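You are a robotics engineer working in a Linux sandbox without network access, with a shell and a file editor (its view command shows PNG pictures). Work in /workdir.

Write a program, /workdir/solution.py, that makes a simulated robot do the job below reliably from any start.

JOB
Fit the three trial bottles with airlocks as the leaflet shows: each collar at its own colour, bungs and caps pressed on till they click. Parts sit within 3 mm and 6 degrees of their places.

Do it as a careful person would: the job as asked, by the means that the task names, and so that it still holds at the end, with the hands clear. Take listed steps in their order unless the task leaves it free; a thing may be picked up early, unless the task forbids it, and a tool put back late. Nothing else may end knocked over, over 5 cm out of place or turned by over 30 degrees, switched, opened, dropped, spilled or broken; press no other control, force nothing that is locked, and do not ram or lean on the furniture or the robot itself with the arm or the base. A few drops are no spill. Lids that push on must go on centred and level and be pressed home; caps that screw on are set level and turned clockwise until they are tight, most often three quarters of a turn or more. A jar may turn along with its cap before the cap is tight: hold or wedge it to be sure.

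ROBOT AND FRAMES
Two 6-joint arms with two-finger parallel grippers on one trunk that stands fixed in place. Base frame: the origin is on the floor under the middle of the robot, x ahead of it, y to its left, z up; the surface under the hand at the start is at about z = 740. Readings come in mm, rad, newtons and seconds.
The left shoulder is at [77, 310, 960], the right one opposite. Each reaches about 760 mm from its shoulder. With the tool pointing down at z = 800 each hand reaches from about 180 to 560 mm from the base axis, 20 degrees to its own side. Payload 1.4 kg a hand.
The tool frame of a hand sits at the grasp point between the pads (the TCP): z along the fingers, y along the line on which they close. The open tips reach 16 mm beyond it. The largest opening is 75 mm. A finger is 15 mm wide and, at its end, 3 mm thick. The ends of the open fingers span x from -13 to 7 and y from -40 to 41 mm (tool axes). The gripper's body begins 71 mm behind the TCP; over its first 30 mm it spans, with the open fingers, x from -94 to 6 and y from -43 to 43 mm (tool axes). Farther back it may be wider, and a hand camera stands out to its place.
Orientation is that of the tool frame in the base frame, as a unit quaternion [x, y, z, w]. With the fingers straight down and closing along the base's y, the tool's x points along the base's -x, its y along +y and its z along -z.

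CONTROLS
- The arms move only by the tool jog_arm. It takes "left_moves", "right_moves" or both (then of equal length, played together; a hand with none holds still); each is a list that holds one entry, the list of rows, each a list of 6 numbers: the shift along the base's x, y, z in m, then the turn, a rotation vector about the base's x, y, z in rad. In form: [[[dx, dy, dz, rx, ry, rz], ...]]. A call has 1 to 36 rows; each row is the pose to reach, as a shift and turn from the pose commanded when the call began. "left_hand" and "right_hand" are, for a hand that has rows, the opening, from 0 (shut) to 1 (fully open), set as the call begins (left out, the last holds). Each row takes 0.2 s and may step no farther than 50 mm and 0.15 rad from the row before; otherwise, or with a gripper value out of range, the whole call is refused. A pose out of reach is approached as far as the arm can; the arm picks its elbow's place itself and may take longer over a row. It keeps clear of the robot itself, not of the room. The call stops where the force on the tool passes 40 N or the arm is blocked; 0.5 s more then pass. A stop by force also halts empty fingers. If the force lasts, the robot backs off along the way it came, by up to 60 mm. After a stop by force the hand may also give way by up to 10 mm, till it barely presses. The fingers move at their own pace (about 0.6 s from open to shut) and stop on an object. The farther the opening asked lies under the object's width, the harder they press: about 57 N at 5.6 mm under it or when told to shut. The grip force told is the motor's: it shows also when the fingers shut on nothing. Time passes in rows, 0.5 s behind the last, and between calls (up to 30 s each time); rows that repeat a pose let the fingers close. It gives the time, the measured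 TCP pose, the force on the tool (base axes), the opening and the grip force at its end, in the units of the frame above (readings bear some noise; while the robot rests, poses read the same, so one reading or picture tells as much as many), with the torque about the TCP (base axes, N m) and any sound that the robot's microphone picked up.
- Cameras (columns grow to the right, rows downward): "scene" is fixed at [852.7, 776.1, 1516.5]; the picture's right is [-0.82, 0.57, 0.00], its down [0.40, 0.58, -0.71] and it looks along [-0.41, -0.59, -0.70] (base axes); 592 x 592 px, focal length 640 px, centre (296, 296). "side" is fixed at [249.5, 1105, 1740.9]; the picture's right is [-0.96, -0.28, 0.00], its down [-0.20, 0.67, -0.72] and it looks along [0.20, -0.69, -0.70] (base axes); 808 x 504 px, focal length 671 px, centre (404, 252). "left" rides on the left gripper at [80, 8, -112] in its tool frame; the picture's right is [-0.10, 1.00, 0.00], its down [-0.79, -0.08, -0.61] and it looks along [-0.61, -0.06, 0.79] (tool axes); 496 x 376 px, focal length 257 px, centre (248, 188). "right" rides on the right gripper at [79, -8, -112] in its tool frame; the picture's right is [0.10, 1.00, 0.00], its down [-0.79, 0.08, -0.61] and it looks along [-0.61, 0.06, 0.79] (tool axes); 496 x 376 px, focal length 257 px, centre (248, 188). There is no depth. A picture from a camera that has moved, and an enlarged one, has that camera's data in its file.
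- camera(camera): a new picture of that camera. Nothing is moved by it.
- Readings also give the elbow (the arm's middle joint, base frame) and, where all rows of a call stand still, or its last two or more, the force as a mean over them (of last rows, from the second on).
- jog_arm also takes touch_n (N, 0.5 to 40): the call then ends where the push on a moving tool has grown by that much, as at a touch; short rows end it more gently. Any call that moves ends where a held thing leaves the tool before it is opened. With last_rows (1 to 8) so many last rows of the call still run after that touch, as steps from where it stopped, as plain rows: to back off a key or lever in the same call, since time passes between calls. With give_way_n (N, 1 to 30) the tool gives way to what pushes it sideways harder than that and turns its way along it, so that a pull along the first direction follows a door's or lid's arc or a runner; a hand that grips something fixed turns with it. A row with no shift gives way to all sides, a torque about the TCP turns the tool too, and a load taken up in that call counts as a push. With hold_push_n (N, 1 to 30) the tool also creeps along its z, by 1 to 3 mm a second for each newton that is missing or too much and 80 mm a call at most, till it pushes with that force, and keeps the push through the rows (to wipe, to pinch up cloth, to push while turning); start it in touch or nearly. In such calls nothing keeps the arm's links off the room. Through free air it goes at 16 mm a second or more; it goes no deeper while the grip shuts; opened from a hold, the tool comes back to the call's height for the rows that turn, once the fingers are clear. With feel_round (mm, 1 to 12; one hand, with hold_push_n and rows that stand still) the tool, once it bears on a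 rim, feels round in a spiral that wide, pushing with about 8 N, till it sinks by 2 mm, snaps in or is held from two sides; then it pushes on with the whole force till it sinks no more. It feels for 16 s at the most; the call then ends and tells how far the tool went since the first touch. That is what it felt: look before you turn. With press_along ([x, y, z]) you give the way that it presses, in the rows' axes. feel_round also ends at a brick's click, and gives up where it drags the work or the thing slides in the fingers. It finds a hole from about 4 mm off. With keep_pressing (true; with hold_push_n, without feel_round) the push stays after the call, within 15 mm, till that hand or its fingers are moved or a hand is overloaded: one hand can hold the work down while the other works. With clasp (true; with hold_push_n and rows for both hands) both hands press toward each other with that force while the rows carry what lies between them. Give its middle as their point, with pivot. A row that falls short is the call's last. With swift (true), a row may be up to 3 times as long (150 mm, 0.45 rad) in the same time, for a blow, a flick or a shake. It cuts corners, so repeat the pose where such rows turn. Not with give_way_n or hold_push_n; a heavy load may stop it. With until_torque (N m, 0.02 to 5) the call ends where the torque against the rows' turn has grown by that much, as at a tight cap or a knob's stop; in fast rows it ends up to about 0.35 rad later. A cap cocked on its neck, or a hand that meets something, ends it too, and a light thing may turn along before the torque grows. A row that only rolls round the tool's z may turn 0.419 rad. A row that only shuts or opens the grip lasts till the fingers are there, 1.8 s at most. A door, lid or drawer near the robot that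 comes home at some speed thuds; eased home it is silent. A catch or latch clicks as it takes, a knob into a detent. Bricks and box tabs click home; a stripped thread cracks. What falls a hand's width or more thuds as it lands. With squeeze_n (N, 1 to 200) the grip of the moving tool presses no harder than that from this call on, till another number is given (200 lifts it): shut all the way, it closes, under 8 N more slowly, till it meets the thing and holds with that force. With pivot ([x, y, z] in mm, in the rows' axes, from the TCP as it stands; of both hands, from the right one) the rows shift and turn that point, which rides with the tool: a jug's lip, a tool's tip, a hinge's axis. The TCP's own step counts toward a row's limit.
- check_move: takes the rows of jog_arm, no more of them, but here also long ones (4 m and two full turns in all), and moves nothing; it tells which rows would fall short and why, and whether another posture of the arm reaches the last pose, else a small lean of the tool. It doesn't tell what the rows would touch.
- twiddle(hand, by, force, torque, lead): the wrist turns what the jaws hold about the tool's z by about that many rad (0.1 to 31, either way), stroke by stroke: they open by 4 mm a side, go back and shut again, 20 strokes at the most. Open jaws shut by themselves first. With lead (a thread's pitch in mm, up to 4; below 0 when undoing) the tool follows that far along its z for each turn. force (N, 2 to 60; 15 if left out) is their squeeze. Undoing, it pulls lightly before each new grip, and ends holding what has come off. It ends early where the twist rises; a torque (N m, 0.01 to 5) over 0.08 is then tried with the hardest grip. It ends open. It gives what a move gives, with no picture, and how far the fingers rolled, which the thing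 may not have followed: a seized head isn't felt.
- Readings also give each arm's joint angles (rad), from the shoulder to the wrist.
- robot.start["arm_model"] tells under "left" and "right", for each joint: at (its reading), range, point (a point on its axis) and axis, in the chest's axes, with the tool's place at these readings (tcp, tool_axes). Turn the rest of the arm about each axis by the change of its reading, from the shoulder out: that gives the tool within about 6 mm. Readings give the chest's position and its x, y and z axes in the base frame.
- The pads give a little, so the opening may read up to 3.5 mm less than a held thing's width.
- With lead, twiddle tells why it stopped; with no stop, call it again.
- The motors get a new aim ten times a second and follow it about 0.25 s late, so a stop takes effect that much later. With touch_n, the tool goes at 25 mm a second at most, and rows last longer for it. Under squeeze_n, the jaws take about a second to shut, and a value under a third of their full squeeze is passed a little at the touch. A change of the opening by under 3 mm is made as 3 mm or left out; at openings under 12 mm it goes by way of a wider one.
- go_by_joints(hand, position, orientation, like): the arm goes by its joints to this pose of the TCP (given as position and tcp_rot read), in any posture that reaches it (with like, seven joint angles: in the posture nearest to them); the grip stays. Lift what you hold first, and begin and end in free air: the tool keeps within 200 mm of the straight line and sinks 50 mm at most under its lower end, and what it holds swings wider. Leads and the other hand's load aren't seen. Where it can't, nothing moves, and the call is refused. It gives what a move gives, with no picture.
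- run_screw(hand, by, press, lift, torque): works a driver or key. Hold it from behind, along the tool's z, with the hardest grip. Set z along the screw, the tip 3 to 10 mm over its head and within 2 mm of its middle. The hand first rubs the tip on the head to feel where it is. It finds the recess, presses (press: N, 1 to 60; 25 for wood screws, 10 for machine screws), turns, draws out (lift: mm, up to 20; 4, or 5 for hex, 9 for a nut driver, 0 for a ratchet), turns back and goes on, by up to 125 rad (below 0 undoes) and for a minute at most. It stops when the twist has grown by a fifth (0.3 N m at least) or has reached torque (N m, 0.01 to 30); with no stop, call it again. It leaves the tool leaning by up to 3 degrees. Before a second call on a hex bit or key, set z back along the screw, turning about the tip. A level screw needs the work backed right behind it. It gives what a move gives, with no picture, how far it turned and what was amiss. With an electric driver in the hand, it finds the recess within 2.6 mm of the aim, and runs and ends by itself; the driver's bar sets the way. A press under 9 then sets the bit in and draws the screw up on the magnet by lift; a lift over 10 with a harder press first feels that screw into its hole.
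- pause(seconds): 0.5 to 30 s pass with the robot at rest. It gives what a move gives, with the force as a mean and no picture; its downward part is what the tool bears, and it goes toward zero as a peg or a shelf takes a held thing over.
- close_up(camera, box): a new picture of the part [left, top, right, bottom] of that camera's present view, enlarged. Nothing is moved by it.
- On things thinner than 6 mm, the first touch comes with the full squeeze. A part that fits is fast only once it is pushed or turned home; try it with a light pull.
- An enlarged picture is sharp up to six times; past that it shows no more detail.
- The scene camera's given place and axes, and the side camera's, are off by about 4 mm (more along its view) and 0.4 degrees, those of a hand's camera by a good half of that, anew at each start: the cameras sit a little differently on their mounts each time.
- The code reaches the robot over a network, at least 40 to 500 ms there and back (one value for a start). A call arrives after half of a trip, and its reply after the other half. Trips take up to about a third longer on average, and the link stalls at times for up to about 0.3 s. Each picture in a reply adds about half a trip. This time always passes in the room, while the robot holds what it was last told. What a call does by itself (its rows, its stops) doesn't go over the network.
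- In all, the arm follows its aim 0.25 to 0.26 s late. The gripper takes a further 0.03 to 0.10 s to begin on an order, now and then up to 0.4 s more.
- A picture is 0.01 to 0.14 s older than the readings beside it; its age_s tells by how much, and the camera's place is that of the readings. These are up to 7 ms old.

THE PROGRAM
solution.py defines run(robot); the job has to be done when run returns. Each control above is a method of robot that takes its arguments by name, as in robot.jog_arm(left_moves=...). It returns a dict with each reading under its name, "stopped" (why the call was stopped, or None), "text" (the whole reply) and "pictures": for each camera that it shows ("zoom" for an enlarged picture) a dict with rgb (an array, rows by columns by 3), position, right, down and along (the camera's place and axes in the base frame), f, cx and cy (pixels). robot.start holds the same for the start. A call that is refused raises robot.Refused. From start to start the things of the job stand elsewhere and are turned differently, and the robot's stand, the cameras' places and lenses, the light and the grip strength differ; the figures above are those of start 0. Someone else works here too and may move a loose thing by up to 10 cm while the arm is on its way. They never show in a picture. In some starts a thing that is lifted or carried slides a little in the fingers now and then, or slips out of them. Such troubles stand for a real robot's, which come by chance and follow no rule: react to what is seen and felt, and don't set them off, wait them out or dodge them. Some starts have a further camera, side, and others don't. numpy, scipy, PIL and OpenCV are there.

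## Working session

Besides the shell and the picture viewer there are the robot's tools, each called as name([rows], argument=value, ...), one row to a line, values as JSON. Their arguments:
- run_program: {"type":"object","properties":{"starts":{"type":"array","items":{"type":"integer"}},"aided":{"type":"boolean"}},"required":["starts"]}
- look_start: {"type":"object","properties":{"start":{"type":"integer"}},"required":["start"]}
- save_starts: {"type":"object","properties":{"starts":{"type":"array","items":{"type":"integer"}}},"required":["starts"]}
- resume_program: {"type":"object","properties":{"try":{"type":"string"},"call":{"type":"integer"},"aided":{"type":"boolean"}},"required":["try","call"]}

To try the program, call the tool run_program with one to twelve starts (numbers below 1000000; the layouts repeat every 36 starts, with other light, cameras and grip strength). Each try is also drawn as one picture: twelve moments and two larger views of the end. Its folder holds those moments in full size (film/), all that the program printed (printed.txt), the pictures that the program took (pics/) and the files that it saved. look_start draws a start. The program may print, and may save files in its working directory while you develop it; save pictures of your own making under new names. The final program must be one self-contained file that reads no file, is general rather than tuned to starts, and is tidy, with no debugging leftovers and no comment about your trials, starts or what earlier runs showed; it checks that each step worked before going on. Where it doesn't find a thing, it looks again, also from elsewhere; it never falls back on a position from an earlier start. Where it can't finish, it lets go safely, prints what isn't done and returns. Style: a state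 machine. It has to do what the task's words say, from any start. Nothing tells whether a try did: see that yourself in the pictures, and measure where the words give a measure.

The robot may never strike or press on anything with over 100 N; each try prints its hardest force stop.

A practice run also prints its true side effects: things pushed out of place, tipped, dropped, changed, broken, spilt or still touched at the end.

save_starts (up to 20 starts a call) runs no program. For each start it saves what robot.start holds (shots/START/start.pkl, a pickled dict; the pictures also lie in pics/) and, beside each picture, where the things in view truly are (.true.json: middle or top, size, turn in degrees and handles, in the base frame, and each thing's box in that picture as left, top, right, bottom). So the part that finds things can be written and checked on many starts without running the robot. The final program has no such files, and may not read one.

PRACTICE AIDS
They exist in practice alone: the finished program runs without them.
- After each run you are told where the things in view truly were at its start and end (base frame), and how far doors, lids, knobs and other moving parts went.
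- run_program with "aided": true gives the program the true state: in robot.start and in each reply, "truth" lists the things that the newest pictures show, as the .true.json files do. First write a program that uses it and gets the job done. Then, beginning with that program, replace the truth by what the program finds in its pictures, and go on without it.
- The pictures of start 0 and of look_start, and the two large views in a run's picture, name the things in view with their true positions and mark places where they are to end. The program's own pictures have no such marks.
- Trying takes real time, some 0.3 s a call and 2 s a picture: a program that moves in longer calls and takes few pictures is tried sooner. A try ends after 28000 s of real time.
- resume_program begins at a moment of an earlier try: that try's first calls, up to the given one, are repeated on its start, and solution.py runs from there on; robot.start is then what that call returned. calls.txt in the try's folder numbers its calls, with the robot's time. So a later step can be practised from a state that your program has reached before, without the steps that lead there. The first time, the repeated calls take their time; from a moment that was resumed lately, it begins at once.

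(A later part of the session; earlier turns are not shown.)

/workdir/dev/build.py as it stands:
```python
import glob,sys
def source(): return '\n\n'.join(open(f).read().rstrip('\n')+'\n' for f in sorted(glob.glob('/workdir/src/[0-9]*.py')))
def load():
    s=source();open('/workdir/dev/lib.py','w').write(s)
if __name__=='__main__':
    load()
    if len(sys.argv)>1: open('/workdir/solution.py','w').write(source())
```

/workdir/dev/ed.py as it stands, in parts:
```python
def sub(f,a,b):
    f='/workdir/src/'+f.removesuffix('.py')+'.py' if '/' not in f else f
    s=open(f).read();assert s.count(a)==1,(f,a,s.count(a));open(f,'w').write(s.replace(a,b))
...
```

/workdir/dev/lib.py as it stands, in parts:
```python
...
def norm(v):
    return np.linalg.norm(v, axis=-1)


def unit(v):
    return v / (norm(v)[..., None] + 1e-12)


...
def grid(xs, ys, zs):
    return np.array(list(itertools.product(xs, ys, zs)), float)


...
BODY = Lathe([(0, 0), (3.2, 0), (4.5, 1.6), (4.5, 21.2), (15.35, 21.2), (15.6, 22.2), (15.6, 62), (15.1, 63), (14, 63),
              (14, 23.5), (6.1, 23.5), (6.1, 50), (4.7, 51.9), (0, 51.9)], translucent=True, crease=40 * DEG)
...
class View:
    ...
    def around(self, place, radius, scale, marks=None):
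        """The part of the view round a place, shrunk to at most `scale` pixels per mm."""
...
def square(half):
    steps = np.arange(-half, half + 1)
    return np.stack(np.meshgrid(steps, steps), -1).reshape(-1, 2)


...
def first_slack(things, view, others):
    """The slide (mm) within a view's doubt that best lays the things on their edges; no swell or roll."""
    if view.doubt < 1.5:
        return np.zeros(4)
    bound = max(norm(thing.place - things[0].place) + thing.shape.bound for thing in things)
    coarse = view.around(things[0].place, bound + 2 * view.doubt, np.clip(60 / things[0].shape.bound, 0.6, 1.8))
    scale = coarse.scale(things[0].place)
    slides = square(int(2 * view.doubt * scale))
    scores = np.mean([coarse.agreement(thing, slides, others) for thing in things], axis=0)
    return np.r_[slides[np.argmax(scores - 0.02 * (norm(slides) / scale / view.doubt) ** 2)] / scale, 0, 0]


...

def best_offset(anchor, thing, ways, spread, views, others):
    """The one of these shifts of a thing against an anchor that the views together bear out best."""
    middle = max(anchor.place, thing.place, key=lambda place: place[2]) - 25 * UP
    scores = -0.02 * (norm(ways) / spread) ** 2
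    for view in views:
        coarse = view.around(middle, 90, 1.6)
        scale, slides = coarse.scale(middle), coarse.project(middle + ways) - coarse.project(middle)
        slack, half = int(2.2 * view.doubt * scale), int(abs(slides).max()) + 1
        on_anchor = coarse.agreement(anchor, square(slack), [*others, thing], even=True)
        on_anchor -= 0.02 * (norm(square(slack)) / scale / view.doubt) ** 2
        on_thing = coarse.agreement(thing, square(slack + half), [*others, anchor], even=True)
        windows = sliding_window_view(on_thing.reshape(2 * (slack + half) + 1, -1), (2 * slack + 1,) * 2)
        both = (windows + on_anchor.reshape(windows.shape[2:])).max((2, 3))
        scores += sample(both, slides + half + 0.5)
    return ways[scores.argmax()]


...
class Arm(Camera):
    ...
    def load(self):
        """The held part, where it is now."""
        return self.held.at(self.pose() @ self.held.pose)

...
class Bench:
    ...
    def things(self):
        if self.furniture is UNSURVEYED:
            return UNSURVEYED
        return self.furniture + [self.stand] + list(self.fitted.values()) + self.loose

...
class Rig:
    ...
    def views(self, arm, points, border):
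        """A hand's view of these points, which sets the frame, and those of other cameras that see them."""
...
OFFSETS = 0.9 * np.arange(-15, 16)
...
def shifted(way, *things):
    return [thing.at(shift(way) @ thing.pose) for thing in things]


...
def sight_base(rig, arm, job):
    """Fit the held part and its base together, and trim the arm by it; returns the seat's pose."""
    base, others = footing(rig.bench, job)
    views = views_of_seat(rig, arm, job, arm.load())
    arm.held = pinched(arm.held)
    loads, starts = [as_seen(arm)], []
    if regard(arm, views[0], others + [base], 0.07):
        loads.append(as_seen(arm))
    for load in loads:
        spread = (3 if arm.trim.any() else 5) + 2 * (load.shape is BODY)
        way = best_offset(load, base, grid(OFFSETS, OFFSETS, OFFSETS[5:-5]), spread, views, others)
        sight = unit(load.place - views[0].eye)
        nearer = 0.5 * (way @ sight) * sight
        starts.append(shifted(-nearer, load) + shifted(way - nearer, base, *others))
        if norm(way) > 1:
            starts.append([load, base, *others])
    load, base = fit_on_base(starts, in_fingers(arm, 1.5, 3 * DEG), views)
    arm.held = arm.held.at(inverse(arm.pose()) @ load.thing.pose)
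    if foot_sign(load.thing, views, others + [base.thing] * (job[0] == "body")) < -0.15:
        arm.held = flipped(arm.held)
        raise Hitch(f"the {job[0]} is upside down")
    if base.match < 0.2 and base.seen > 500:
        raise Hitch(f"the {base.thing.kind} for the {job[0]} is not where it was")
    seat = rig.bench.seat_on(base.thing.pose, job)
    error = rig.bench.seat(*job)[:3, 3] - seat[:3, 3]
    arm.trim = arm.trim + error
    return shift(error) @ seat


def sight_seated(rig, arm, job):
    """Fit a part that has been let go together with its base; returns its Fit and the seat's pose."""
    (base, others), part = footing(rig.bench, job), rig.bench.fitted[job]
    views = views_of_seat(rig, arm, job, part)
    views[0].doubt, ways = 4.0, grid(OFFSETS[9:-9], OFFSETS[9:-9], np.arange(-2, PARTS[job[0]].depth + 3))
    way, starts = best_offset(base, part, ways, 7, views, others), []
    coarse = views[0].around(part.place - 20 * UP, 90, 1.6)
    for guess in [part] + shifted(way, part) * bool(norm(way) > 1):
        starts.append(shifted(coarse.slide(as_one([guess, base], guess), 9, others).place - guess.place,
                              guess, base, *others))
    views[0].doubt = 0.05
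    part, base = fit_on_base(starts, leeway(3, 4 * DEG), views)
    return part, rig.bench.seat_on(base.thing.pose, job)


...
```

```bash
cd /workdir; cat src/65_grasping.py; cat dev/t_x.py; echo ------; cat dev/t_y.py
```

```text
# ---------------------------------------------------------------------------------------------
# Grips, and the routes that parts take to their seats
# ---------------------------------------------------------------------------------------------

SPINS = turn(UP, np.arange(24) * np.pi / 12)
GRIP_SLANTS = np.array([0, 12, 24, 36, 45, 54, 65, 78, 90, 105, 118, 130, 140, 148]) * DEG
FINGER_ROOM, RELEASE_ROOM, LIFT, HOVER, REGRIP_COST = 5.5, 4.0, 45.0, 16.0, 9.0
PRESS_OPENING, TIP_ROOM, NO_ROOM = 18.0, 3.8, 100.0
SUPPORTS = ("table", "board")


@dataclass
class Grips:
    """Ways to hold a part: the tool's poses in its frame, the widths gripped, how far the tool
    has to back off to be well clear of it, and a cost for holding it poorly."""
    tools: np.ndarray
    widths: np.ndarray
    backs: np.ndarray
    costs: np.ndarray

    def __getitem__(self, index):
        return Grips(*(column[index] for column in vars(self).values()))

    @staticmethod
    def joined(sets):
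        return Grips(*map(np.concatenate, zip(*(vars(grips).values() for grips in sets))))


def backing(shape, tools):
    return 50 - apply(inverse(tools), shape.corners)[..., 2].min(-1)


def pinches(shape, settings):
    """Pinches across a part's axis. Those that don't hold it, or bring the hand against it, cost infinitely.

    Each row of settings has a band's radius and ends, then the slant, height, depth, spin and skew.
    """
    radius, low, high, slant, height, depth, spin, skew = settings.T
    tools = (turn(UP, spin) @ shift(np.outer(height - shape.height / 2, UP)) @ turn(EY, np.pi + slant)
             @ shift(-np.outer(depth, UP)) @ turn(UP, skew))
    band = (np.linspace(low, high, 80).T - shape.height / 2)[..., None] * UP
    x, _, z = np.moveaxis(apply(inverse(tools), band), -1, 0)
    contact = (high - low) * ((z < 15.7) & (z > -12) & (x < 5) & (x > 0.83 * z - 19)).mean(1)
    widths = 2 * radius / np.cos(skew) + 20 * abs(np.tan(skew))
    balls = np.vstack([FINGER_BALLS, FINGER_BALLS * [1, -1, 1, 1], np.vstack([HAND_BALLS, CAMERA_BALL]) + [0, 0, 0, 8]])
    sides = np.sign(balls[:, 1]) * (np.arange(len(balls)) < 2 * len(FINGER_BALLS))
    centres = apply(tools, balls[:, :3] + np.outer(widths / 2, sides)[..., None] * EY)
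    holds = ((shape.distance(centres) - balls[:, 3]).min(1) > -0.6) & (contact >= 3.5) & (widths < OPEN - 12)
    costs = (7 * np.maximum(1 - contact / 10, 0) + 0.1 * np.maximum(depth - 9, 0) + 12 * abs(skew)
             + 2.5 * np.maximum(depth - 12.5, 0) * np.sin(slant) ** 2 + abs(height - shape.height / 2) / 30)
    return Grips(tools, widths, backing(shape, tools), np.where(holds, costs, np.inf))


@cache
def grips_for(kind):
    """Pinches across a part's axis at all slants to it, and for short parts from end to end."""
    shape, slants = PARTS[kind].shape, np.r_[GRIP_SLANTS, -GRIP_SLANTS[1:]]
    grips = pinches(shape, np.array([(*band[:3], *setting, 0, 0) for band in PARTS[kind].bands
                                     for setting in itertools.product(slants, *band[3:])]))
    sets = [grips[np.isfinite(grips.costs)]]
    if 20 < shape.height < 66:
        tools = np.array([turn(UP, spin * 5 * DEG) @ turn(EY, np.pi / 2) @ turn(UP, roll * np.pi) @ shift(-depth * UP)
                          for spin, roll, depth in itertools.product((-1, 0, 1), (-0.5, 0.5), (6, 12))])
        sets.append(Grips(tools, np.full(12, shape.height), backing(shape, tools), np.full(12, 6.0)))
    return Grips.joined(sets)


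def odd_grips(kind, judge, count=24):
    """Pinches for a part that is hard to get at: drawn at random, then bred from those that are judged best."""
    ranges = np.array([[(*band[:3], -GRIP_SLANTS[-1], band[1], band[4][0], 0, -0.5),
                        (*band[:3], GRIP_SLANTS[-1], band[2], 14.5, np.pi / 12, 0.5)] for band in PARTS[kind].bands])
    settings = RANDOM.uniform(ranges[:, 0], ranges[:, 1], (700, *ranges[:, 0].shape)).reshape(-1, 8)
    for spread in (1, 0.7, 0.5, 0.3, 0):
        grips = pinches(PARTS[kind].shape, settings)
        holding = np.flatnonzero(np.isfinite(grips.costs))
        best = holding[np.argsort(judge(grips[holding]) + grips.costs[holding])[:count]]
        changes = spread * RANDOM.normal(0, [0, 0, 0, 0.15, 4, 1.5, 0.1, 0.15], (15, len(best), 8))
        settings = np.vstack([settings[best], *(settings[best] + changes)])
        settings[:, 5], settings[:, 7] = settings[:, 5].clip(0, 15), settings[:, 7].clip(-0.55, 0.55)
    return grips[best]


def held_grip(arm):
    """The one grip that an arm has on its part."""
    tool = inverse(arm.held.pose)
    width = max(arm.held_width + 1, arm.width)
    return Grips(tool[None], np.array([width]), np.array([backing(arm.held.shape, tool)]), np.zeros(1))


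def fingertip(tool):
    """The point between the finger tips that is lowest in a pose of the tool."""
    return np.array([np.clip(-60 * tool[2, 0], -7, 6.5), 0, 16])


def tips_over_foot(part, grips):
    """How far the finger tips stay above a part's foot with each grip."""
    tips = apply(grips.tools, [(-7, 0, 16), (6.5, 0, 16), (-22, 0, -2), (6.5, 0, -12)])
    return tips[..., 2].min(1) + part.shape.height / 2


def presses_for(shape):
    """Ways to set the finger tips on the middle of a part's top."""
    slants = np.arange(-54, 55, 6) * DEG
    tools = np.array([shift(shape.height / 2 * UP) @ tool @ shift(-fingertip(tool))
                      for tool in turn(EY, np.pi + slants)])
    wrist_levers = apply(tools, -TOOL - WRIST * UP)[:, 0]
    return Grips(tools, np.full(len(tools), PRESS_OPENING), np.full(len(tools), 40.0), abs(wrist_levers) / 9)


@dataclass
class Reach:
    """For each grip, the best tool pose at some site, its cost, and a rank that also grades those without room."""
    tools: np.ndarray
    costs: np.ndarray
    ranks: np.ndarray


def reach(arm, site, grips, obstacles, room, lift, bases=(), near=None, reserve=0.2):
    """How well an arm can hold a part at a site, back off from it, and lift it from there.

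    The fingers stand `room` off the part. They may come close to the supports and the bases.
    `near` is a posture to keep to, and `reserve` the room that the joints should have left.
    """
    tools = site @ SPINS @ grips.tools[:, None]
    tilts = np.arccos(np.clip(-tools[..., 2, 2], -1, 1))
    ranks = np.full(tilts.shape, np.inf)
    rows, columns = np.nonzero(tilts < 100 * DEG)
    rows, columns = (index[arm.solve(tools[rows, columns])[1] > 0.02] for index in (rows, columns))
    poses, backs = tools[rows, columns], grips.backs[rows, None] * UP
    joints, limits = arm.solve(np.array([poses, poses @ shift(-0.3 * backs), poses @ shift(-backs),
                                         shift(lift * UP) @ poses]))
    usable = limits.min(0) > 0.1 * reserve
    rows, columns, joints, limits = rows[usable], columns[usable], joints[:, usable], limits.min(0)[usable]
    if len(rows):
        centres, radii = arm.balls(joints, grips.widths[rows] + 2 * room)
        own = own_gap(centres, radii).min(0)
        centres, radii = centres[:, :, :-len(UPPER_ARM_BALLS)], radii[:-len(UPPER_ARM_BALLS)]
        radii = radii + np.clip(0.35 * (radii - 2), 0, 7)
        close = [thing for thing in obstacles if thing.kind in SUPPORTS or thing in bases]
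        loose = [thing for thing in obstacles if thing.kind in PARTS and thing not in close]
        fixed = [thing for thing in obstacles if thing not in close + loose]
        ground = clearance(centres[0], radii, close, 3.0)
        loose, fixed = (clearance(centres, radii, things, 9.0).min(0) for things in (loose, fixed))
        fixed = np.minimum(fixed, 0.5 * own - 2)
        cost = (2 * (tilts[rows, columns] / (45 * DEG)) ** 2 + 25 * reserve * np.maximum(1 - limits / reserve, 0) ** 2
                + 0.5 * (3 - ground) + 10 * (1 - loose / 9) ** 2 + 12 * (1 - fixed / 9) ** 2
                + abs(joints[0, :, 5]) * 0.3)
        if near is not None:
            cost += np.interp(travel(near, joints[2]), (0, 80, 1000), (0, 4, 14))
        lack = np.maximum([0.7 - ground, 0.5 - fixed, -8 - loose], 0).sum(0)
        ranks[rows, columns] = cost + (lack > 0) * (NO_ROOM + 10 * lack)
    best = np.arange(len(ranks)), ranks.argmin(1)
    return Reach(tools[best], np.where(ranks[best] < NO_ROOM, ranks[best], np.inf), ranks[best])


def reach_seat(arm, bench, job, grips, short=0.0):
    """How well an arm can fit a part with each grip, and watch it go in; it may be let go `short` of its seat."""
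    part, base = PARTS[job[0]], bench.base(*job)
    site = bench.seat(*job) @ shift((part.drop + short) * UP)
    beneath = [thing for (_, colour), thing in bench.fitted.items() if colour == job[1]]
    obstacles = [thing for thing in bench.obstacles() if not (part.drop and thing is base)]
    found = reach(arm, site, grips, obstacles, RELEASE_ROOM, part.depth - part.drop + HOVER + 15, beneath + [base],
                  reserve=0.4)
    slants = np.arccos(np.clip(-grips.tools[:, 2, 2], -1, 1))
    hidden = unit(apply(grips.tools, arm.mount[:3, 3]))[:, 2] > np.cos(21 * DEG)
    found.costs += 4 * hidden + 0.7 * (slants / (45 * DEG)) ** 2
    found.costs[abs(grips.tools[:, 2, 1]) > 0.1] = np.inf
    if job[0] in ("body", "bell"):
        room = tips_over_foot(part, grips) - (part.depth - part.drop)
        found.costs += np.where(room + short < 2, np.inf, 0.5 * np.maximum(5 - room, 0))
    return found


def reach_rest(arm, bench, site):
    """How well an arm can put its part down at a site; from a little above it, if the fingers stick out."""
    for drop in (0, 3, 6, 10, 14):
        found = reach(arm, shift(drop * UP) @ site, held_grip(arm), bench.obstacles(), RELEASE_ROOM, LIFT)
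        found.costs += 2 * drop
        if np.isfinite(found.costs[0]):
            break
    return found


def rest_sites(bench, thing, tilts):
    """Poses in which a part could be put down to be gripped anew, with a cost for each."""
    others = [other for other in bench.things() if other is not thing and other.kind != "board"]
    for spot, tilt in itertools.product(bench.free_spots(thing), tilts):
        for heading in np.arange(8 if tilt % 180 else 1) * np.pi / 4:
            there = resting(thing.kind, spot, heading, tilt * DEG)
            gap = clearance(there.corners, 0, others, 20.0)
            if gap > 9:
                yield there.pose, (20 - gap) / 4 + 3 * (tilt > 0) + 10 * (tilt > 0 and thing.kind == "cap")


@dataclass
class Route:
    """The first leg of a part's way: who takes it how, and to which seat or else which rest."""
    cost: float
    thing: Thing
    arm: Arm
    width: float
    back: float
    tool: np.ndarray
    job: tuple = None
    rest: np.ndarray = None


class Router:
    """Finds the cheapest way to a seat for parts of one kind, by way of rests if that pays.

    Grips like those of the `failed` routes cost more. A `thorough` one tries odd grips too.
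    """

    def __init__(self, arms, bench, kind, failed, thorough):
        self.arms, self.bench, sets = arms, bench, [grips_for(kind)]
        for arm, thing in itertools.product(arms * thorough, bench.loose):
            if thing.kind == kind:
                sets.append(odd_grips(kind, lambda grips: self.picks(arm, thing, grips).ranks))
        self.grips = Grips.joined(sets)
        self.dislikes = np.tile(self.grips.costs, (len(arms), 1))
        for route in failed:
            unlike = norm(self.grips.tools[:, 2, :3] - route.thing.axis @ route.tool[:3, :3]) / (20 * DEG)
            self.dislikes[arms.index(route.arm)] += 7 * np.exp(-unlike ** 2)
        self.jobs = [job for job in bench.due() if job[0] == kind]
        self.seats = np.array([[reach_seat(arm, bench, job, self.grips).costs for arm in arms]
                               for job in self.jobs])
        self.rests = None

    def survey_rests(self, thing):
        """The rests, and the cost of going on by each of them for each arm and grip."""
        obstacles = [other for other in self.bench.obstacles() if other is not thing]
        sites = list(rest_sites(self.bench, thing, PARTS[thing.kind].rests))
        there = np.array([[reach(arm, site, self.grips, obstacles, FINGER_ROOM, LIFT).costs for arm in self.arms]
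                          for site, _ in sites]).reshape(-1, *self.seats.shape[1:])
        onward, extras = self.seats.min(0), REGRIP_COST + np.array([cost for _, cost in sites])
        for _ in range(2):
            remaining = (there + self.dislikes + onward).min((1, 2), initial=np.inf)
            by_rest = 0.5 * there + (extras + remaining)[:, None, None]
            onward = np.minimum(onward, by_rest.min(0, initial=np.inf))
        self.rests = [site for site, _ in sites], by_rest

    def picks(self, arm, thing, grips, near=None):
        """How well an arm can take a loose part with each grip."""
        heading, tilt = np.arctan2(thing.axis[1], thing.axis[0]), angle_between(thing.axis, UP)
        site = leaning(thing.place, heading, tilt) @ turn(UP, -heading * (tilt < 4 * DEG))
        obstacles = [other for other in self.bench.obstacles() if other is not thing]
        return reach(arm, site, grips, obstacles, FINGER_ROOM, LIFT, near=near)

    def route(self, thing, keep=None):
        """The cheapest Route for a loose part; `keep` is an arm that already looks at it."""
        picks = [self.picks(arm, thing, self.grips, arm.joints if arm is keep else None) for arm in self.arms]
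        costs = np.array([pick.costs + 5 * (keep not in (None, arm)) for pick, arm in zip(picks, self.arms)])
        costs = costs + self.dislikes
        totals = costs + self.seats
        if totals.min() > costs.min() + REGRIP_COST + self.seats.min() + 4:
            if self.rests is None:
                self.survey_rests(thing)
            totals = np.concatenate([totals, costs + self.rests[1]])
        goal, hand, grip = np.unravel_index(totals.argmin(), totals.shape)
        raised = apply(shift(14 * UP) @ thing.pose, thing.shape.surface(8))
        covered = clearance(raised, 0, [other for other in self.bench.loose if other is not thing]) < -3
        cost = totals.min() + 30 * covered + 40 * (thing.score < PARTS[thing.kind].sure)
        route = Route(cost, thing, self.arms[hand], self.grips.widths[grip], self.grips.backs[grip],
                      picks[hand].tools[grip])
        if goal < len(self.jobs):
            route.job = self.jobs[goal]
        else:
            route.rest = self.rests[0][goal - len(self.jobs)]
        return route
from t_body import *
bo=lib.best_offset;ft=lib.fit_together;rg=lib.regard
n=len(cases('body',['040','041','042','044'])[::2])
for f in ['/workdir/runs/044_start79/ov/0484_align_body.pkl']:
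  T=pickle.load(open(f[:-3]+'tru','rb'));true=np.array(T[0]['centre'])-T[1]['centre'];th,F0,V,O=unpickle(f)
  print([(v.doubt,v._slack[1][:2]) for v in V])
  def bo2(a,t,*r): w=bo(a,t,*r);print('   body off',a.place-F0[0].thing.place,'%.1f'%(angle_between(a.axis,F0[0].thing.axis)/DEG),'start err',a.place-t.place-true,'coarse err',a.place-t.place-w-true);return w
  def ft2(things,*r):
    F=ft(things,*r)
    if len(F)==2: print('      fit',things[0].place-things[1].place-true,'->',F[0].thing.place-F[1].thing.place-true,'%.2f %.2f'%(F[0].match,F[1].match),'body moved',F[0].thing.place-things[0].place,[v._slack[1][:2] for v in r[1][1:]])
    return F
  lib.best_offset=bo2;lib.fit_together=ft2
  for i in range(n,n+8):
    r=trial(f,np.random.default_rng(i),4.);print(r[0],'%.2f %.2f'%r[1:3],r[4])
------
from t_body import *
fs=cases('body',['040','041','042','044']);f='/workdir/runs/044_start79/ov/0484_align_body.pkl'
bench('tint',fs[::2]+[f]*8+glob.glob('/workdir/runs/041_start58/ov/0443_*_body.pkl')*3)
```

```bash
cd /workdir/dev; timeout 500 python3 t_x.py 2>&1 | cut -c1-230; cp ../runs/044_start79/ov/0484_align_body.jpg ../tmp/m.jpg
```

```text
[(0.05, array([-0.,  0.])), (4.5, array([-1.2, -4.4])), (4.0, array([2.3, 0.2]))]
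   body off [ 0.4  0.4 -0.5] 1.0 start err [ 7.1  4.9 -6. ] coarse err [ 0.8 -0.5  0.3]
   body off [1.9 2.8 0.7] 0.5 start err [ 8.6  7.3 -4.7] coarse err [5.9 7.3 0.7]
      fit [ 0.8 -0.5  0.3] -> [-0.4 -1.2  0.7] 0.44 0.52 body moved [-0.3  1.2  0.2] [array([-2.4, -8. ]), array([-2.4, -2.4])]
      fit [ 7.1  4.9 -6. ] -> [ 6.1  6.3 -5.3] 0.22 0.53 body moved [-1.1 -1.4  0.2] [array([2.8, 0.7]), array([ 5.1, -1.1])]
      fit [5.9 7.3 0.7] -> [ 6.2  6.8 -0.6] 0.29 0.58 body moved [-0.  -0.2 -0.1] [array([-1.7, -2.4]), array([ 1.8, -2.8])]
      fit [ 8.6  7.3 -4.7] -> [ 7.3  7.6 -4.6] 0.27 0.51 body moved [-0.6 -1.  -0.2] [array([ 2.6, -1.4]), array([ 3.2, -0.1])]
[-0.4 -1.2  0.7] 0.43 0.50 
   body off [0.8 1.  1. ] 1.5 start err [4.8 6.3 5.1] coarse err [ 5.7  6.3 -0.3]
      fit [ 5.7  6.3 -0.3] -> [ 6.1  6.9 -0.9] 0.28 0.55 body moved [ 0.2  0.3 -0.5] [array([ 2.3, -3.1]), array([4.4, 2. ])]
      fit [4.8 6.3 5.1] -> [4.9 7.3 2.6] 0.30 0.55 body moved [ 0.  -0.2 -0.5] [array([-0.8, -1.9]), array([ 4.6, -1.4])]
[4.9 7.3 2.6] 0.29 0.52 
   body off [-0.1 -0.4  0.7] 0.8 start err [10.7 10.7  1.2] coarse err [6.2 8.9 1.2]
      fit [6.2 8.9 1.2] -> [ 6.6  9.9 -0.9] 0.27 0.55 body moved [-1.4 -0.8 -1.3] [array([-0.2, -2.6]), array([ 8.5, -2.6])]
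      fit [10.7 10.7  1.2] -> [11.  12.2 -0.7] 0.27 0.33 body moved [-0.2  0.1 -0.4] [array([ 0.4, -1.9]), array([-4.2,  2.1])]
[ 6.6  9.9 -0.9] 0.26 0.52 
   body off [ 0.2  0.1 -1.3] 1.6 start err [ 2.7  2.7 -9.6] coarse err [ 0.9 -0.9 -0.6]
   body off [1.7 2.5 0.7] 0.4 start err [ 4.3  5.1 -7.6] coarse err [6.1 6.9 0.5]
      fit [ 0.9 -0.9 -0.6] -> [ 0.3 -0.9 -0.8] 0.36 0.63 body moved [-1.8 -1.8  0.5] [array([-5.5, -3.6]), array([ 2.4, -0.4])]
      fit [ 2.7  2.7 -9.6] -> [ 2.2  0.8 -8. ] 0.35 0.35 body moved [0.4 0.5 1.6] [array([-4.9, -9.3]), array([-0.3,  6.4])]
      fit [6.1 6.9 0.5] -> [ 6.3  6.4 -0.2] 0.21 0.62 body moved [-0.2 -1.1  0.1] [array([-4.5, -1.7]), array([ 4. , -0.3])]
      fit [ 4.3  5.1 -7.6] -> [ 4.8  5.4 -8.3] 0.26 0.42 body moved [0.6 1.1 0.2] [array([ 6.4, -5.2]), array([1.2, 6.2])]
[ 0.3 -0.9 -0.8] 0.36 0.60 
   body off [ 1.2  1.6 -0.3] 1.7 start err [10.4 12.  -2.4] coarse err [ 5.9  8.4 -2.4]
   body off [1.7 2.5 0.7] 0.3 start err [10.9 12.9 -1.5] coarse err [ 5.5  8.4 -1.5]
      fit [ 5.9  8.4 -2.4] -> [ 5.9  7.9 -2.5] 0.20 0.46 body moved [-0.7 -0.6 -0.1] [array([ 2.5, -5.1]), array([ 5.8, -0.9])]
      fit [10.4 12.  -2.4] -> [ 8.8 11.9 -2.4] 0.18 0.55 body moved [ 0.  -0.   0.6] [array([-0.3, -2.7]), array([ 7.3, -0.9])]
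      fit [ 5.5  8.4 -1.5] -> [ 5.9  8.8 -1. ] 0.26 0.48 body moved [ 1.5  2.4 -0.1] [array([ 1.2, -7.6]), array([ 2.7, -0.3])]
      fit [10.9 12.9 -1.5] -> [ 9.2 12.8 -1.8] 0.24 0.55 body moved [0.1 0.1 0.1] [array([-0.5, -2.8]), array([ 7.2, -0.9])]
[ 9.2 12.8 -1.8] 0.23 0.52 
   body off [-0.2 -0.6 -0.5] 1.2 start err [1.2 8.9 2.5] coarse err [5.7 7.1 1.6]
   body off [1.6 2.4 0.7] 0.4 start err [ 3.1 11.9  3.6] coarse err [7.6 9.2 2.7]
      fit [5.7 7.1 1.6] -> [6.1 6.  1.3] 0.24 0.56 body moved [-1.  -1.6  0.1] [array([-0.4, -2. ]), array([8.2, 0.5])]
      fit [1.2 8.9 2.5] -> [ 0.1 10.4  0.6] 0.30 0.39 body moved [-2.  -2.6 -0.5] [array([ 0.3, -0.4]), array([1.3, 2.3])]
      fit [7.6 9.2 2.7] -> [7.1 9.5 2.2] 0.31 0.56 body moved [-0.3 -0.6 -0.1] [array([-0.5, -2.7]), array([6.8, 0.2])]
      fit [ 3.1 11.9  3.6] -> [ 2.6 11.4  4.6] 0.29 0.45 body moved [0. 0. 0.] [array([ 0.8, -4.5]), array([ 2.7, -3.4])]
[7.1 9.5 2.2] 0.30 0.53 
   body off [-0.1 -0.3  0.5] 0.4 start err [2.6 9.6 1.5] coarse err [-0.1 -0.3  0.6]
      fit [-0.1 -0.3  0.6] -> [-0.1 -1.   1.4] 0.46 0.53 body moved [0.  1.7 0.5] [array([ 0.2, -8.1]), array([-0.4,  5.4])]
      fit [2.6 9.6 1.5] -> [2.3 8.3 0.4] 0.23 0.58 body moved [-1.3 -1.7 -0.9] [array([-1. ,  1.1]), array([3.8, 0. ])]
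[-0.1 -1.   1.4] 0.44 0.50 
   body off [ 0.9  1.1 -1. ] 0.2 start err [2.8 0.4 1.7] coarse err [ 0.1 -2.3  0.8]
   body off [1.9 2.9 0.7] 0.5 start err [3.8 2.1 3.4] coarse err [ 0.2 -1.5  2.5]
      fit [ 0.1 -2.3  0.8] -> [-0.4 -0.9 -0.3] 0.46 0.61 body moved [-2.4 -2.3  0.3] [array([-0.3, -4. ]), array([3.3, 0.2])]
      fit [2.8 0.4 1.7] -> [ 1.1 -0.1  2.3] 0.29 0.45 body moved [-1.1 -1.7  0.8] [array([ 0.8, -5.5]), array([ 1.8, -0.5])]
      fit [ 0.2 -1.5  2.5] -> [ 0.1 -2.2  2.6] 0.40 0.49 body moved [-0.7 -0.8 -0.2] [array([ 1. , -7.2]), array([-0.,  1.])]
      fit [3.8 2.1 3.4] -> [3.1 3.1 1.6] 0.38 0.42 body moved [-0.4 -0.6  0. ] [array([-1.4, -4.8]), array([-2.1,  2.1])]
[-0.4 -0.9 -0.3] 0.45 0.58 
```

View /workdir/tmp/m.jpg

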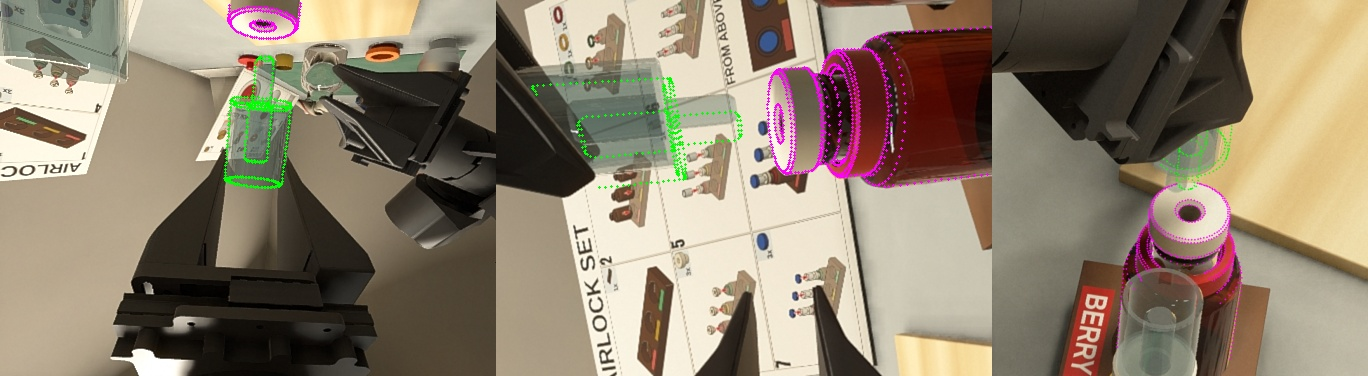

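```bash
cd /workdir/dev; cat ed.py; cat > e.py <<'X'
from ed import *
sub('30_vision','''    coarse = view.around(things[0].place, bound + 2 * view.doubt, np.clip(60 / things[0].shape.bound, 0.6, 1.8))
    scale = coarse.scale(things[0].place)
    slides = square(int(2 * view.doubt * scale))
''','''    most = (2 + (len(things) > 1)) * view.doubt
    coarse = view.around(things[0].place, bound + most, np.clip(60 / things[0].shape.bound, 0.6, 1.8))
    scale = coarse.scale(things[0].place)
    slides = square(int(most * scale))
''')
sub('30_vision','''def best_offset(anchor, thing, ways, spread, views, others):
    """The one of these shifts of a thing against an anchor that the views together bear out best."""''','''def best_offsets(anchor, thing, ways, spread, views, others, count=1):
    """Those of these shifts of a thing against an anchor that the views together bear out best, well apart."""''')
sub('30_vision','''int(2.2 * view.doubt * scale), int(abs(slides).max()) + 1''','''int(3 * view.doubt * scale), int(abs(slides).max()) + 1''')
sub('30_vision','''        on_anchor -= 0.02 * (norm''','''        on_anchor -= 0.012 * (norm''')
sub('30_vision','''    return ways[scores.argmax()]
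''','''    chosen, least = [], scores.max() - 0.2
    while len(chosen) < count and scores.max() > least:
        chosen.append(ways[scores.argmax()])
        scores[norm(ways - chosen[-1]) < 5.5] = -np.inf
    return chosen
''')
sub('75_looking','''        spread = (3 if arm.trim.any() else 5) + 2 * (load.shape is BODY)
        way = best_offset(load, base, grid(OFFSETS, OFFSETS, OFFSETS[5:-5]), spread, views, others)
        sight = unit(load.place - views[0].eye)
        nearer = 0.5 * (way @ sight) * sight
        starts.append(shifted(-nearer, load) + shifted(way - nearer, base, *others))
        if norm(way) > 1:
            starts.append([load, base, *others])
''','''        faint, sight = load.shape is BODY, unit(load.place - views[0].eye)
        spread = (3 if arm.trim.any() else 5) + 2 * faint
        ways = best_offsets(load, base, grid(OFFSETS, OFFSETS, OFFSETS[5:-5]), spread, views, others, 1 + 2 * faint)
        for way in ways + [np.zeros(3)] * bool(norm(ways).min() > 1):
            nearer = 0.5 * (way @ sight) * sight
            starts.append(shifted(-nearer, load) + shifted(way - nearer, base, *others))
''')
sub('75_looking','''    way, starts = best_offset(base, part, ways, 7, views, others), []
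''','''    way, starts = best_offsets(base, part, ways, 7, views, others)[0], []
''')
X
python3 e.py; python3 build.py; grep -n "best_offset" *.py | grep -v "^lib\|^e.py" | cut -c1-140; grep -n "def norm" -A4 lib.py
sed -i 's/lib.best_offset\b/lib.best_offsets/g; s/a.place-t.place-w-true)/[(a.place-t.place-x-true).round(1).tolist() for x in w])/' t_x.py; timeout 550 python3 t_x.py 2>&1 | cut -c1-200 | grep -v "      fit"
```

```text
def sub(f,a,b):
    f='/workdir/src/'+f.removesuffix('.py')+'.py' if '/' not in f else f
    s=open(f).read();assert s.count(a)==1,(f,a,s.count(a));open(f,'w').write(s.replace(a,b))
def between(f,a,b,new):
    f='/workdir/src/'+f.removesuffix('.py')+'.py' if '/' not in f else f
    s=open(f).read();i=s.index(a);j=len(s) if b is None else s.index(b,i+1);open(f,'w').write(s[:i]+new+s[j:])
t_rel.py:11:    way=best_offset(part,cb,grid(OFFSETS,OFFSETS,OFFSETS),4,V,[o for o in O if o not in col]);t=time.process_time()-t
t_x.py:2:bo=lib.best_offset;ft=lib.fit_together;rg=lib.regard
t_x.py:12:  lib.best_offset=bo2;lib.fit_together=ft2
32:def norm(v):
33-    return np.linalg.norm(v, axis=-1)
34-
35-
36-def unit(v):
[(0.05, array([-0.,  0.])), (4.5, array([-1.2, -4.4])), (4.0, array([2.3, 0.2]))]
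   body off [ 0.4  0.4 -0.5] 1.0 start err [ 7.1  4.9 -6. ] coarse err [[-0.1, -2.3, 1.2]]
   body off [1.9 2.8 0.7] 0.5 start err [ 8.6  7.3 -4.7] coarse err [[0.5, -1.7, 2.5]]
[-0.1 -0.7  0.9] 0.46 0.57 
   body off [0.8 1.  1. ] 1.5 start err [4.8 6.3 5.1] coarse err [[0.3, -2.7, 1.5]]
[-0.3 -1.   1.1] 0.43 0.54 
   body off [-0.1 -0.4  0.7] 0.8 start err [10.7 10.7  1.2] coarse err [[7.1, 8.9, 1.2], [9.8, 3.5, 5.7], [5.3, 10.7, 6.6]]
[ 7.   9.6 -1. ] 0.27 0.53 
   body off [ 0.2  0.1 -1.3] 1.6 start err [ 2.7  2.7 -9.6] coarse err [[0.9, -0.9, -0.6]]
   body off [1.7 2.5 0.7] 0.4 start err [ 4.3  5.1 -7.6] coarse err [[0.7, -1.2, 1.4]]
[ 0.3 -0.9 -0.8] 0.36 0.60 
   body off [ 1.2  1.6 -0.3] 1.7 start err [10.4 12.  -2.4] coarse err [[5.9, 8.4, -2.4], [0.5, 2.1, -0.6], [-3.1, 11.1, -11.4]]
   body off [1.7 2.5 0.7] 0.3 start err [10.9 12.9 -1.5] coarse err [[5.5, 8.4, -1.5], [0.1, -0.6, 0.3], [9.1, 3.9, 4.8]]
[ 0.  -0.2  0. ] 0.39 0.52 
   body off [-0.2 -0.6 -0.5] 1.2 start err [1.2 8.9 2.5] coarse err [[1.2, -1.9, 3.4]]
   body off [1.6 2.4 0.7] 0.4 start err [ 3.1 11.9  3.6] coarse err [[6.7, 7.4, 2.7], [-2.3, 9.2, 3.6], [-0.5, 2.9, 3.6]]
[ 0.1 -1.5  2. ] 0.42 0.51 
   body off [-0.1 -0.3  0.5] 0.4 start err [2.6 9.6 1.5] coarse err [[0.8, -2.1, 4.2]]
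[ 0.2 -1.5  2.2] 0.38 0.54 
   body off [ 0.9  1.1 -1. ] 0.2 start err [2.8 0.4 1.7] coarse err [[0.1, -2.3, 0.8]]
   body off [1.9 2.9 0.7] 0.5 start err [3.8 2.1 3.4] coarse err [[0.2, -2.4, 3.4]]
[-0.4 -0.9 -0.3] 0.45 0.58 
```

```bash
cd /workdir/dev; grep -n "best_offsets" ../src/*.py | cut -c1-150; (timeout 570 python3 t_y.py 2>&1 | cut -c1-200 > ../tmp/ty.txt &) ; cat t_close.py | head -40; cat t_parts.py | head -40; sleep 5
```

```text
../src/30_vision.py:287:def best_offsets(anchor, thing, ways, spread, views, others, count=1):
../src/75_looking.py:106:        ways = best_offsets(load, base, grid(OFFSETS, OFFSETS, OFFSETS[5:-5]), spread, views, others, 1 + 2 * faint)
../src/75_looking.py:128:    way, starts = best_offsets(base, part, ways, 7, views, others)[0], []
from drive import *
import glob,collections
S=collections.defaultdict(list);t0=time.process_time()
for f in sorted(sum((glob.glob('/workdir/runs/%s*/ov/*_approach_*.pkl'%r) for r in sys.argv[1:]),[])):
    th,F,V,O=unpickle(f);t=th[0];old=F[0];n=look_closely(t,V,O,t.place[2])
    d=n.thing.place-old.thing.place;k=t.kind.split()[-1];S[k].append((merit(old),merit(n)))
    if norm(d)>3 or angle_between(n.thing.axis,old.thing.axis)>7*DEG or merit(n)<PARTS[t.kind].there+.03:
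        print(f.split('/')[3][:12],f.split('/')[-1][:4],k,'v%d'%len(V),'old %.2f'%merit(old),old.thing.place-t.place,'new %.2f'%merit(n),n.thing.place-t.place,'%.0fdeg'%(angle_between(n.thing.axis,old.thing.axis)/DEG))
for k,v in S.items(): v=np.array(v);print(k,len(v),np.percentile(v[:,0],[0,10,50,90]).round(2).tolist(),np.percentile(v[:,1],[0,10,50,90]).round(2).tolist())
print(time.process_time()-t0)
from data import *
import time,lib
ALL=['bottle']*3+['red collar','yellow collar','green collar']+['cap','body','bung','bell']*3
def furniture(n,V,S):
    f=f'/workdir/tmp/furn{n}.pkl'
    if not os.path.exists(f): pickle.dump(find_furniture(V,S),open(f,'wb'))
    return pickle.load(open(f,'rb'))
def truth(n,S):
    T=things(n);d=S.place-[t for t in T if 'stand' in t['name']][0]['centre']
    return [(t['name'].replace('amber ','').replace('airlock ',''),np.array(t['centre'])+d,t['tilt']) for t in T if 'stand' not in t['name']]
if __name__=='__main__':
  ims=[];lab=[]
  for n in map(int,sys.argv[1:]):
    V,S,_=loadrun(n);F=furniture(n,V,S);t=time.process_time();cnt=[0];rc=lib.recognise
    def r(*a): cnt[0]+=1;return rc(*a)
    lib.recognise=r;P=find_parts(ALL,V,F+[S],([150,-420],[800,F[5].place[1]+60]));lib.recognise=rc;T=truth(n,S)
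    print(n,'%.1fs'%(time.process_time()-t),cnt,len(P));o=[]
    pickle.dump(P,open(f'/workdir/tmp/parts{n}.pkl','wb'))
    for p in P:
        c=[t for t in T if t[0]==p.kind and norm(t[1]-p.place)<20];tl=angle_between(p.axis,UP)/DEG
        bad=c and (norm(c[0][1]-p.place)>6.5 or abs(tl-c[0][2])>7)
        o.append('%s %.2f'%(p.kind[:4],p.score)+(' ?%s %d'%(p.place.round(),tl) if not c else ' !%s %d/%d'%((p.place-c[0][1]).round(),tl,c[0][2]) if bad else ''))
        if bad or p.score<PARTS[p.kind].sure:
            v=(close_views(V,p,30,9)+[V[-1]])[0];ims.append(crop(draw(v,p),v.project(p.place)*2,p.shape.bound*v.scale(p.place)*3,200));lab.append('%d %s'%(n,p.kind))
    print('  ','; '.join(o));m=[t for t in T if not any(p.kind==t[0] and norm(t[1]-p.place)<20 for p in P)]
    if m: print('   MISSED',m)
  if ims: montage(ims,6,'/workdir/tmp/a%s.png'%sys.argv[1],1,lab)
```

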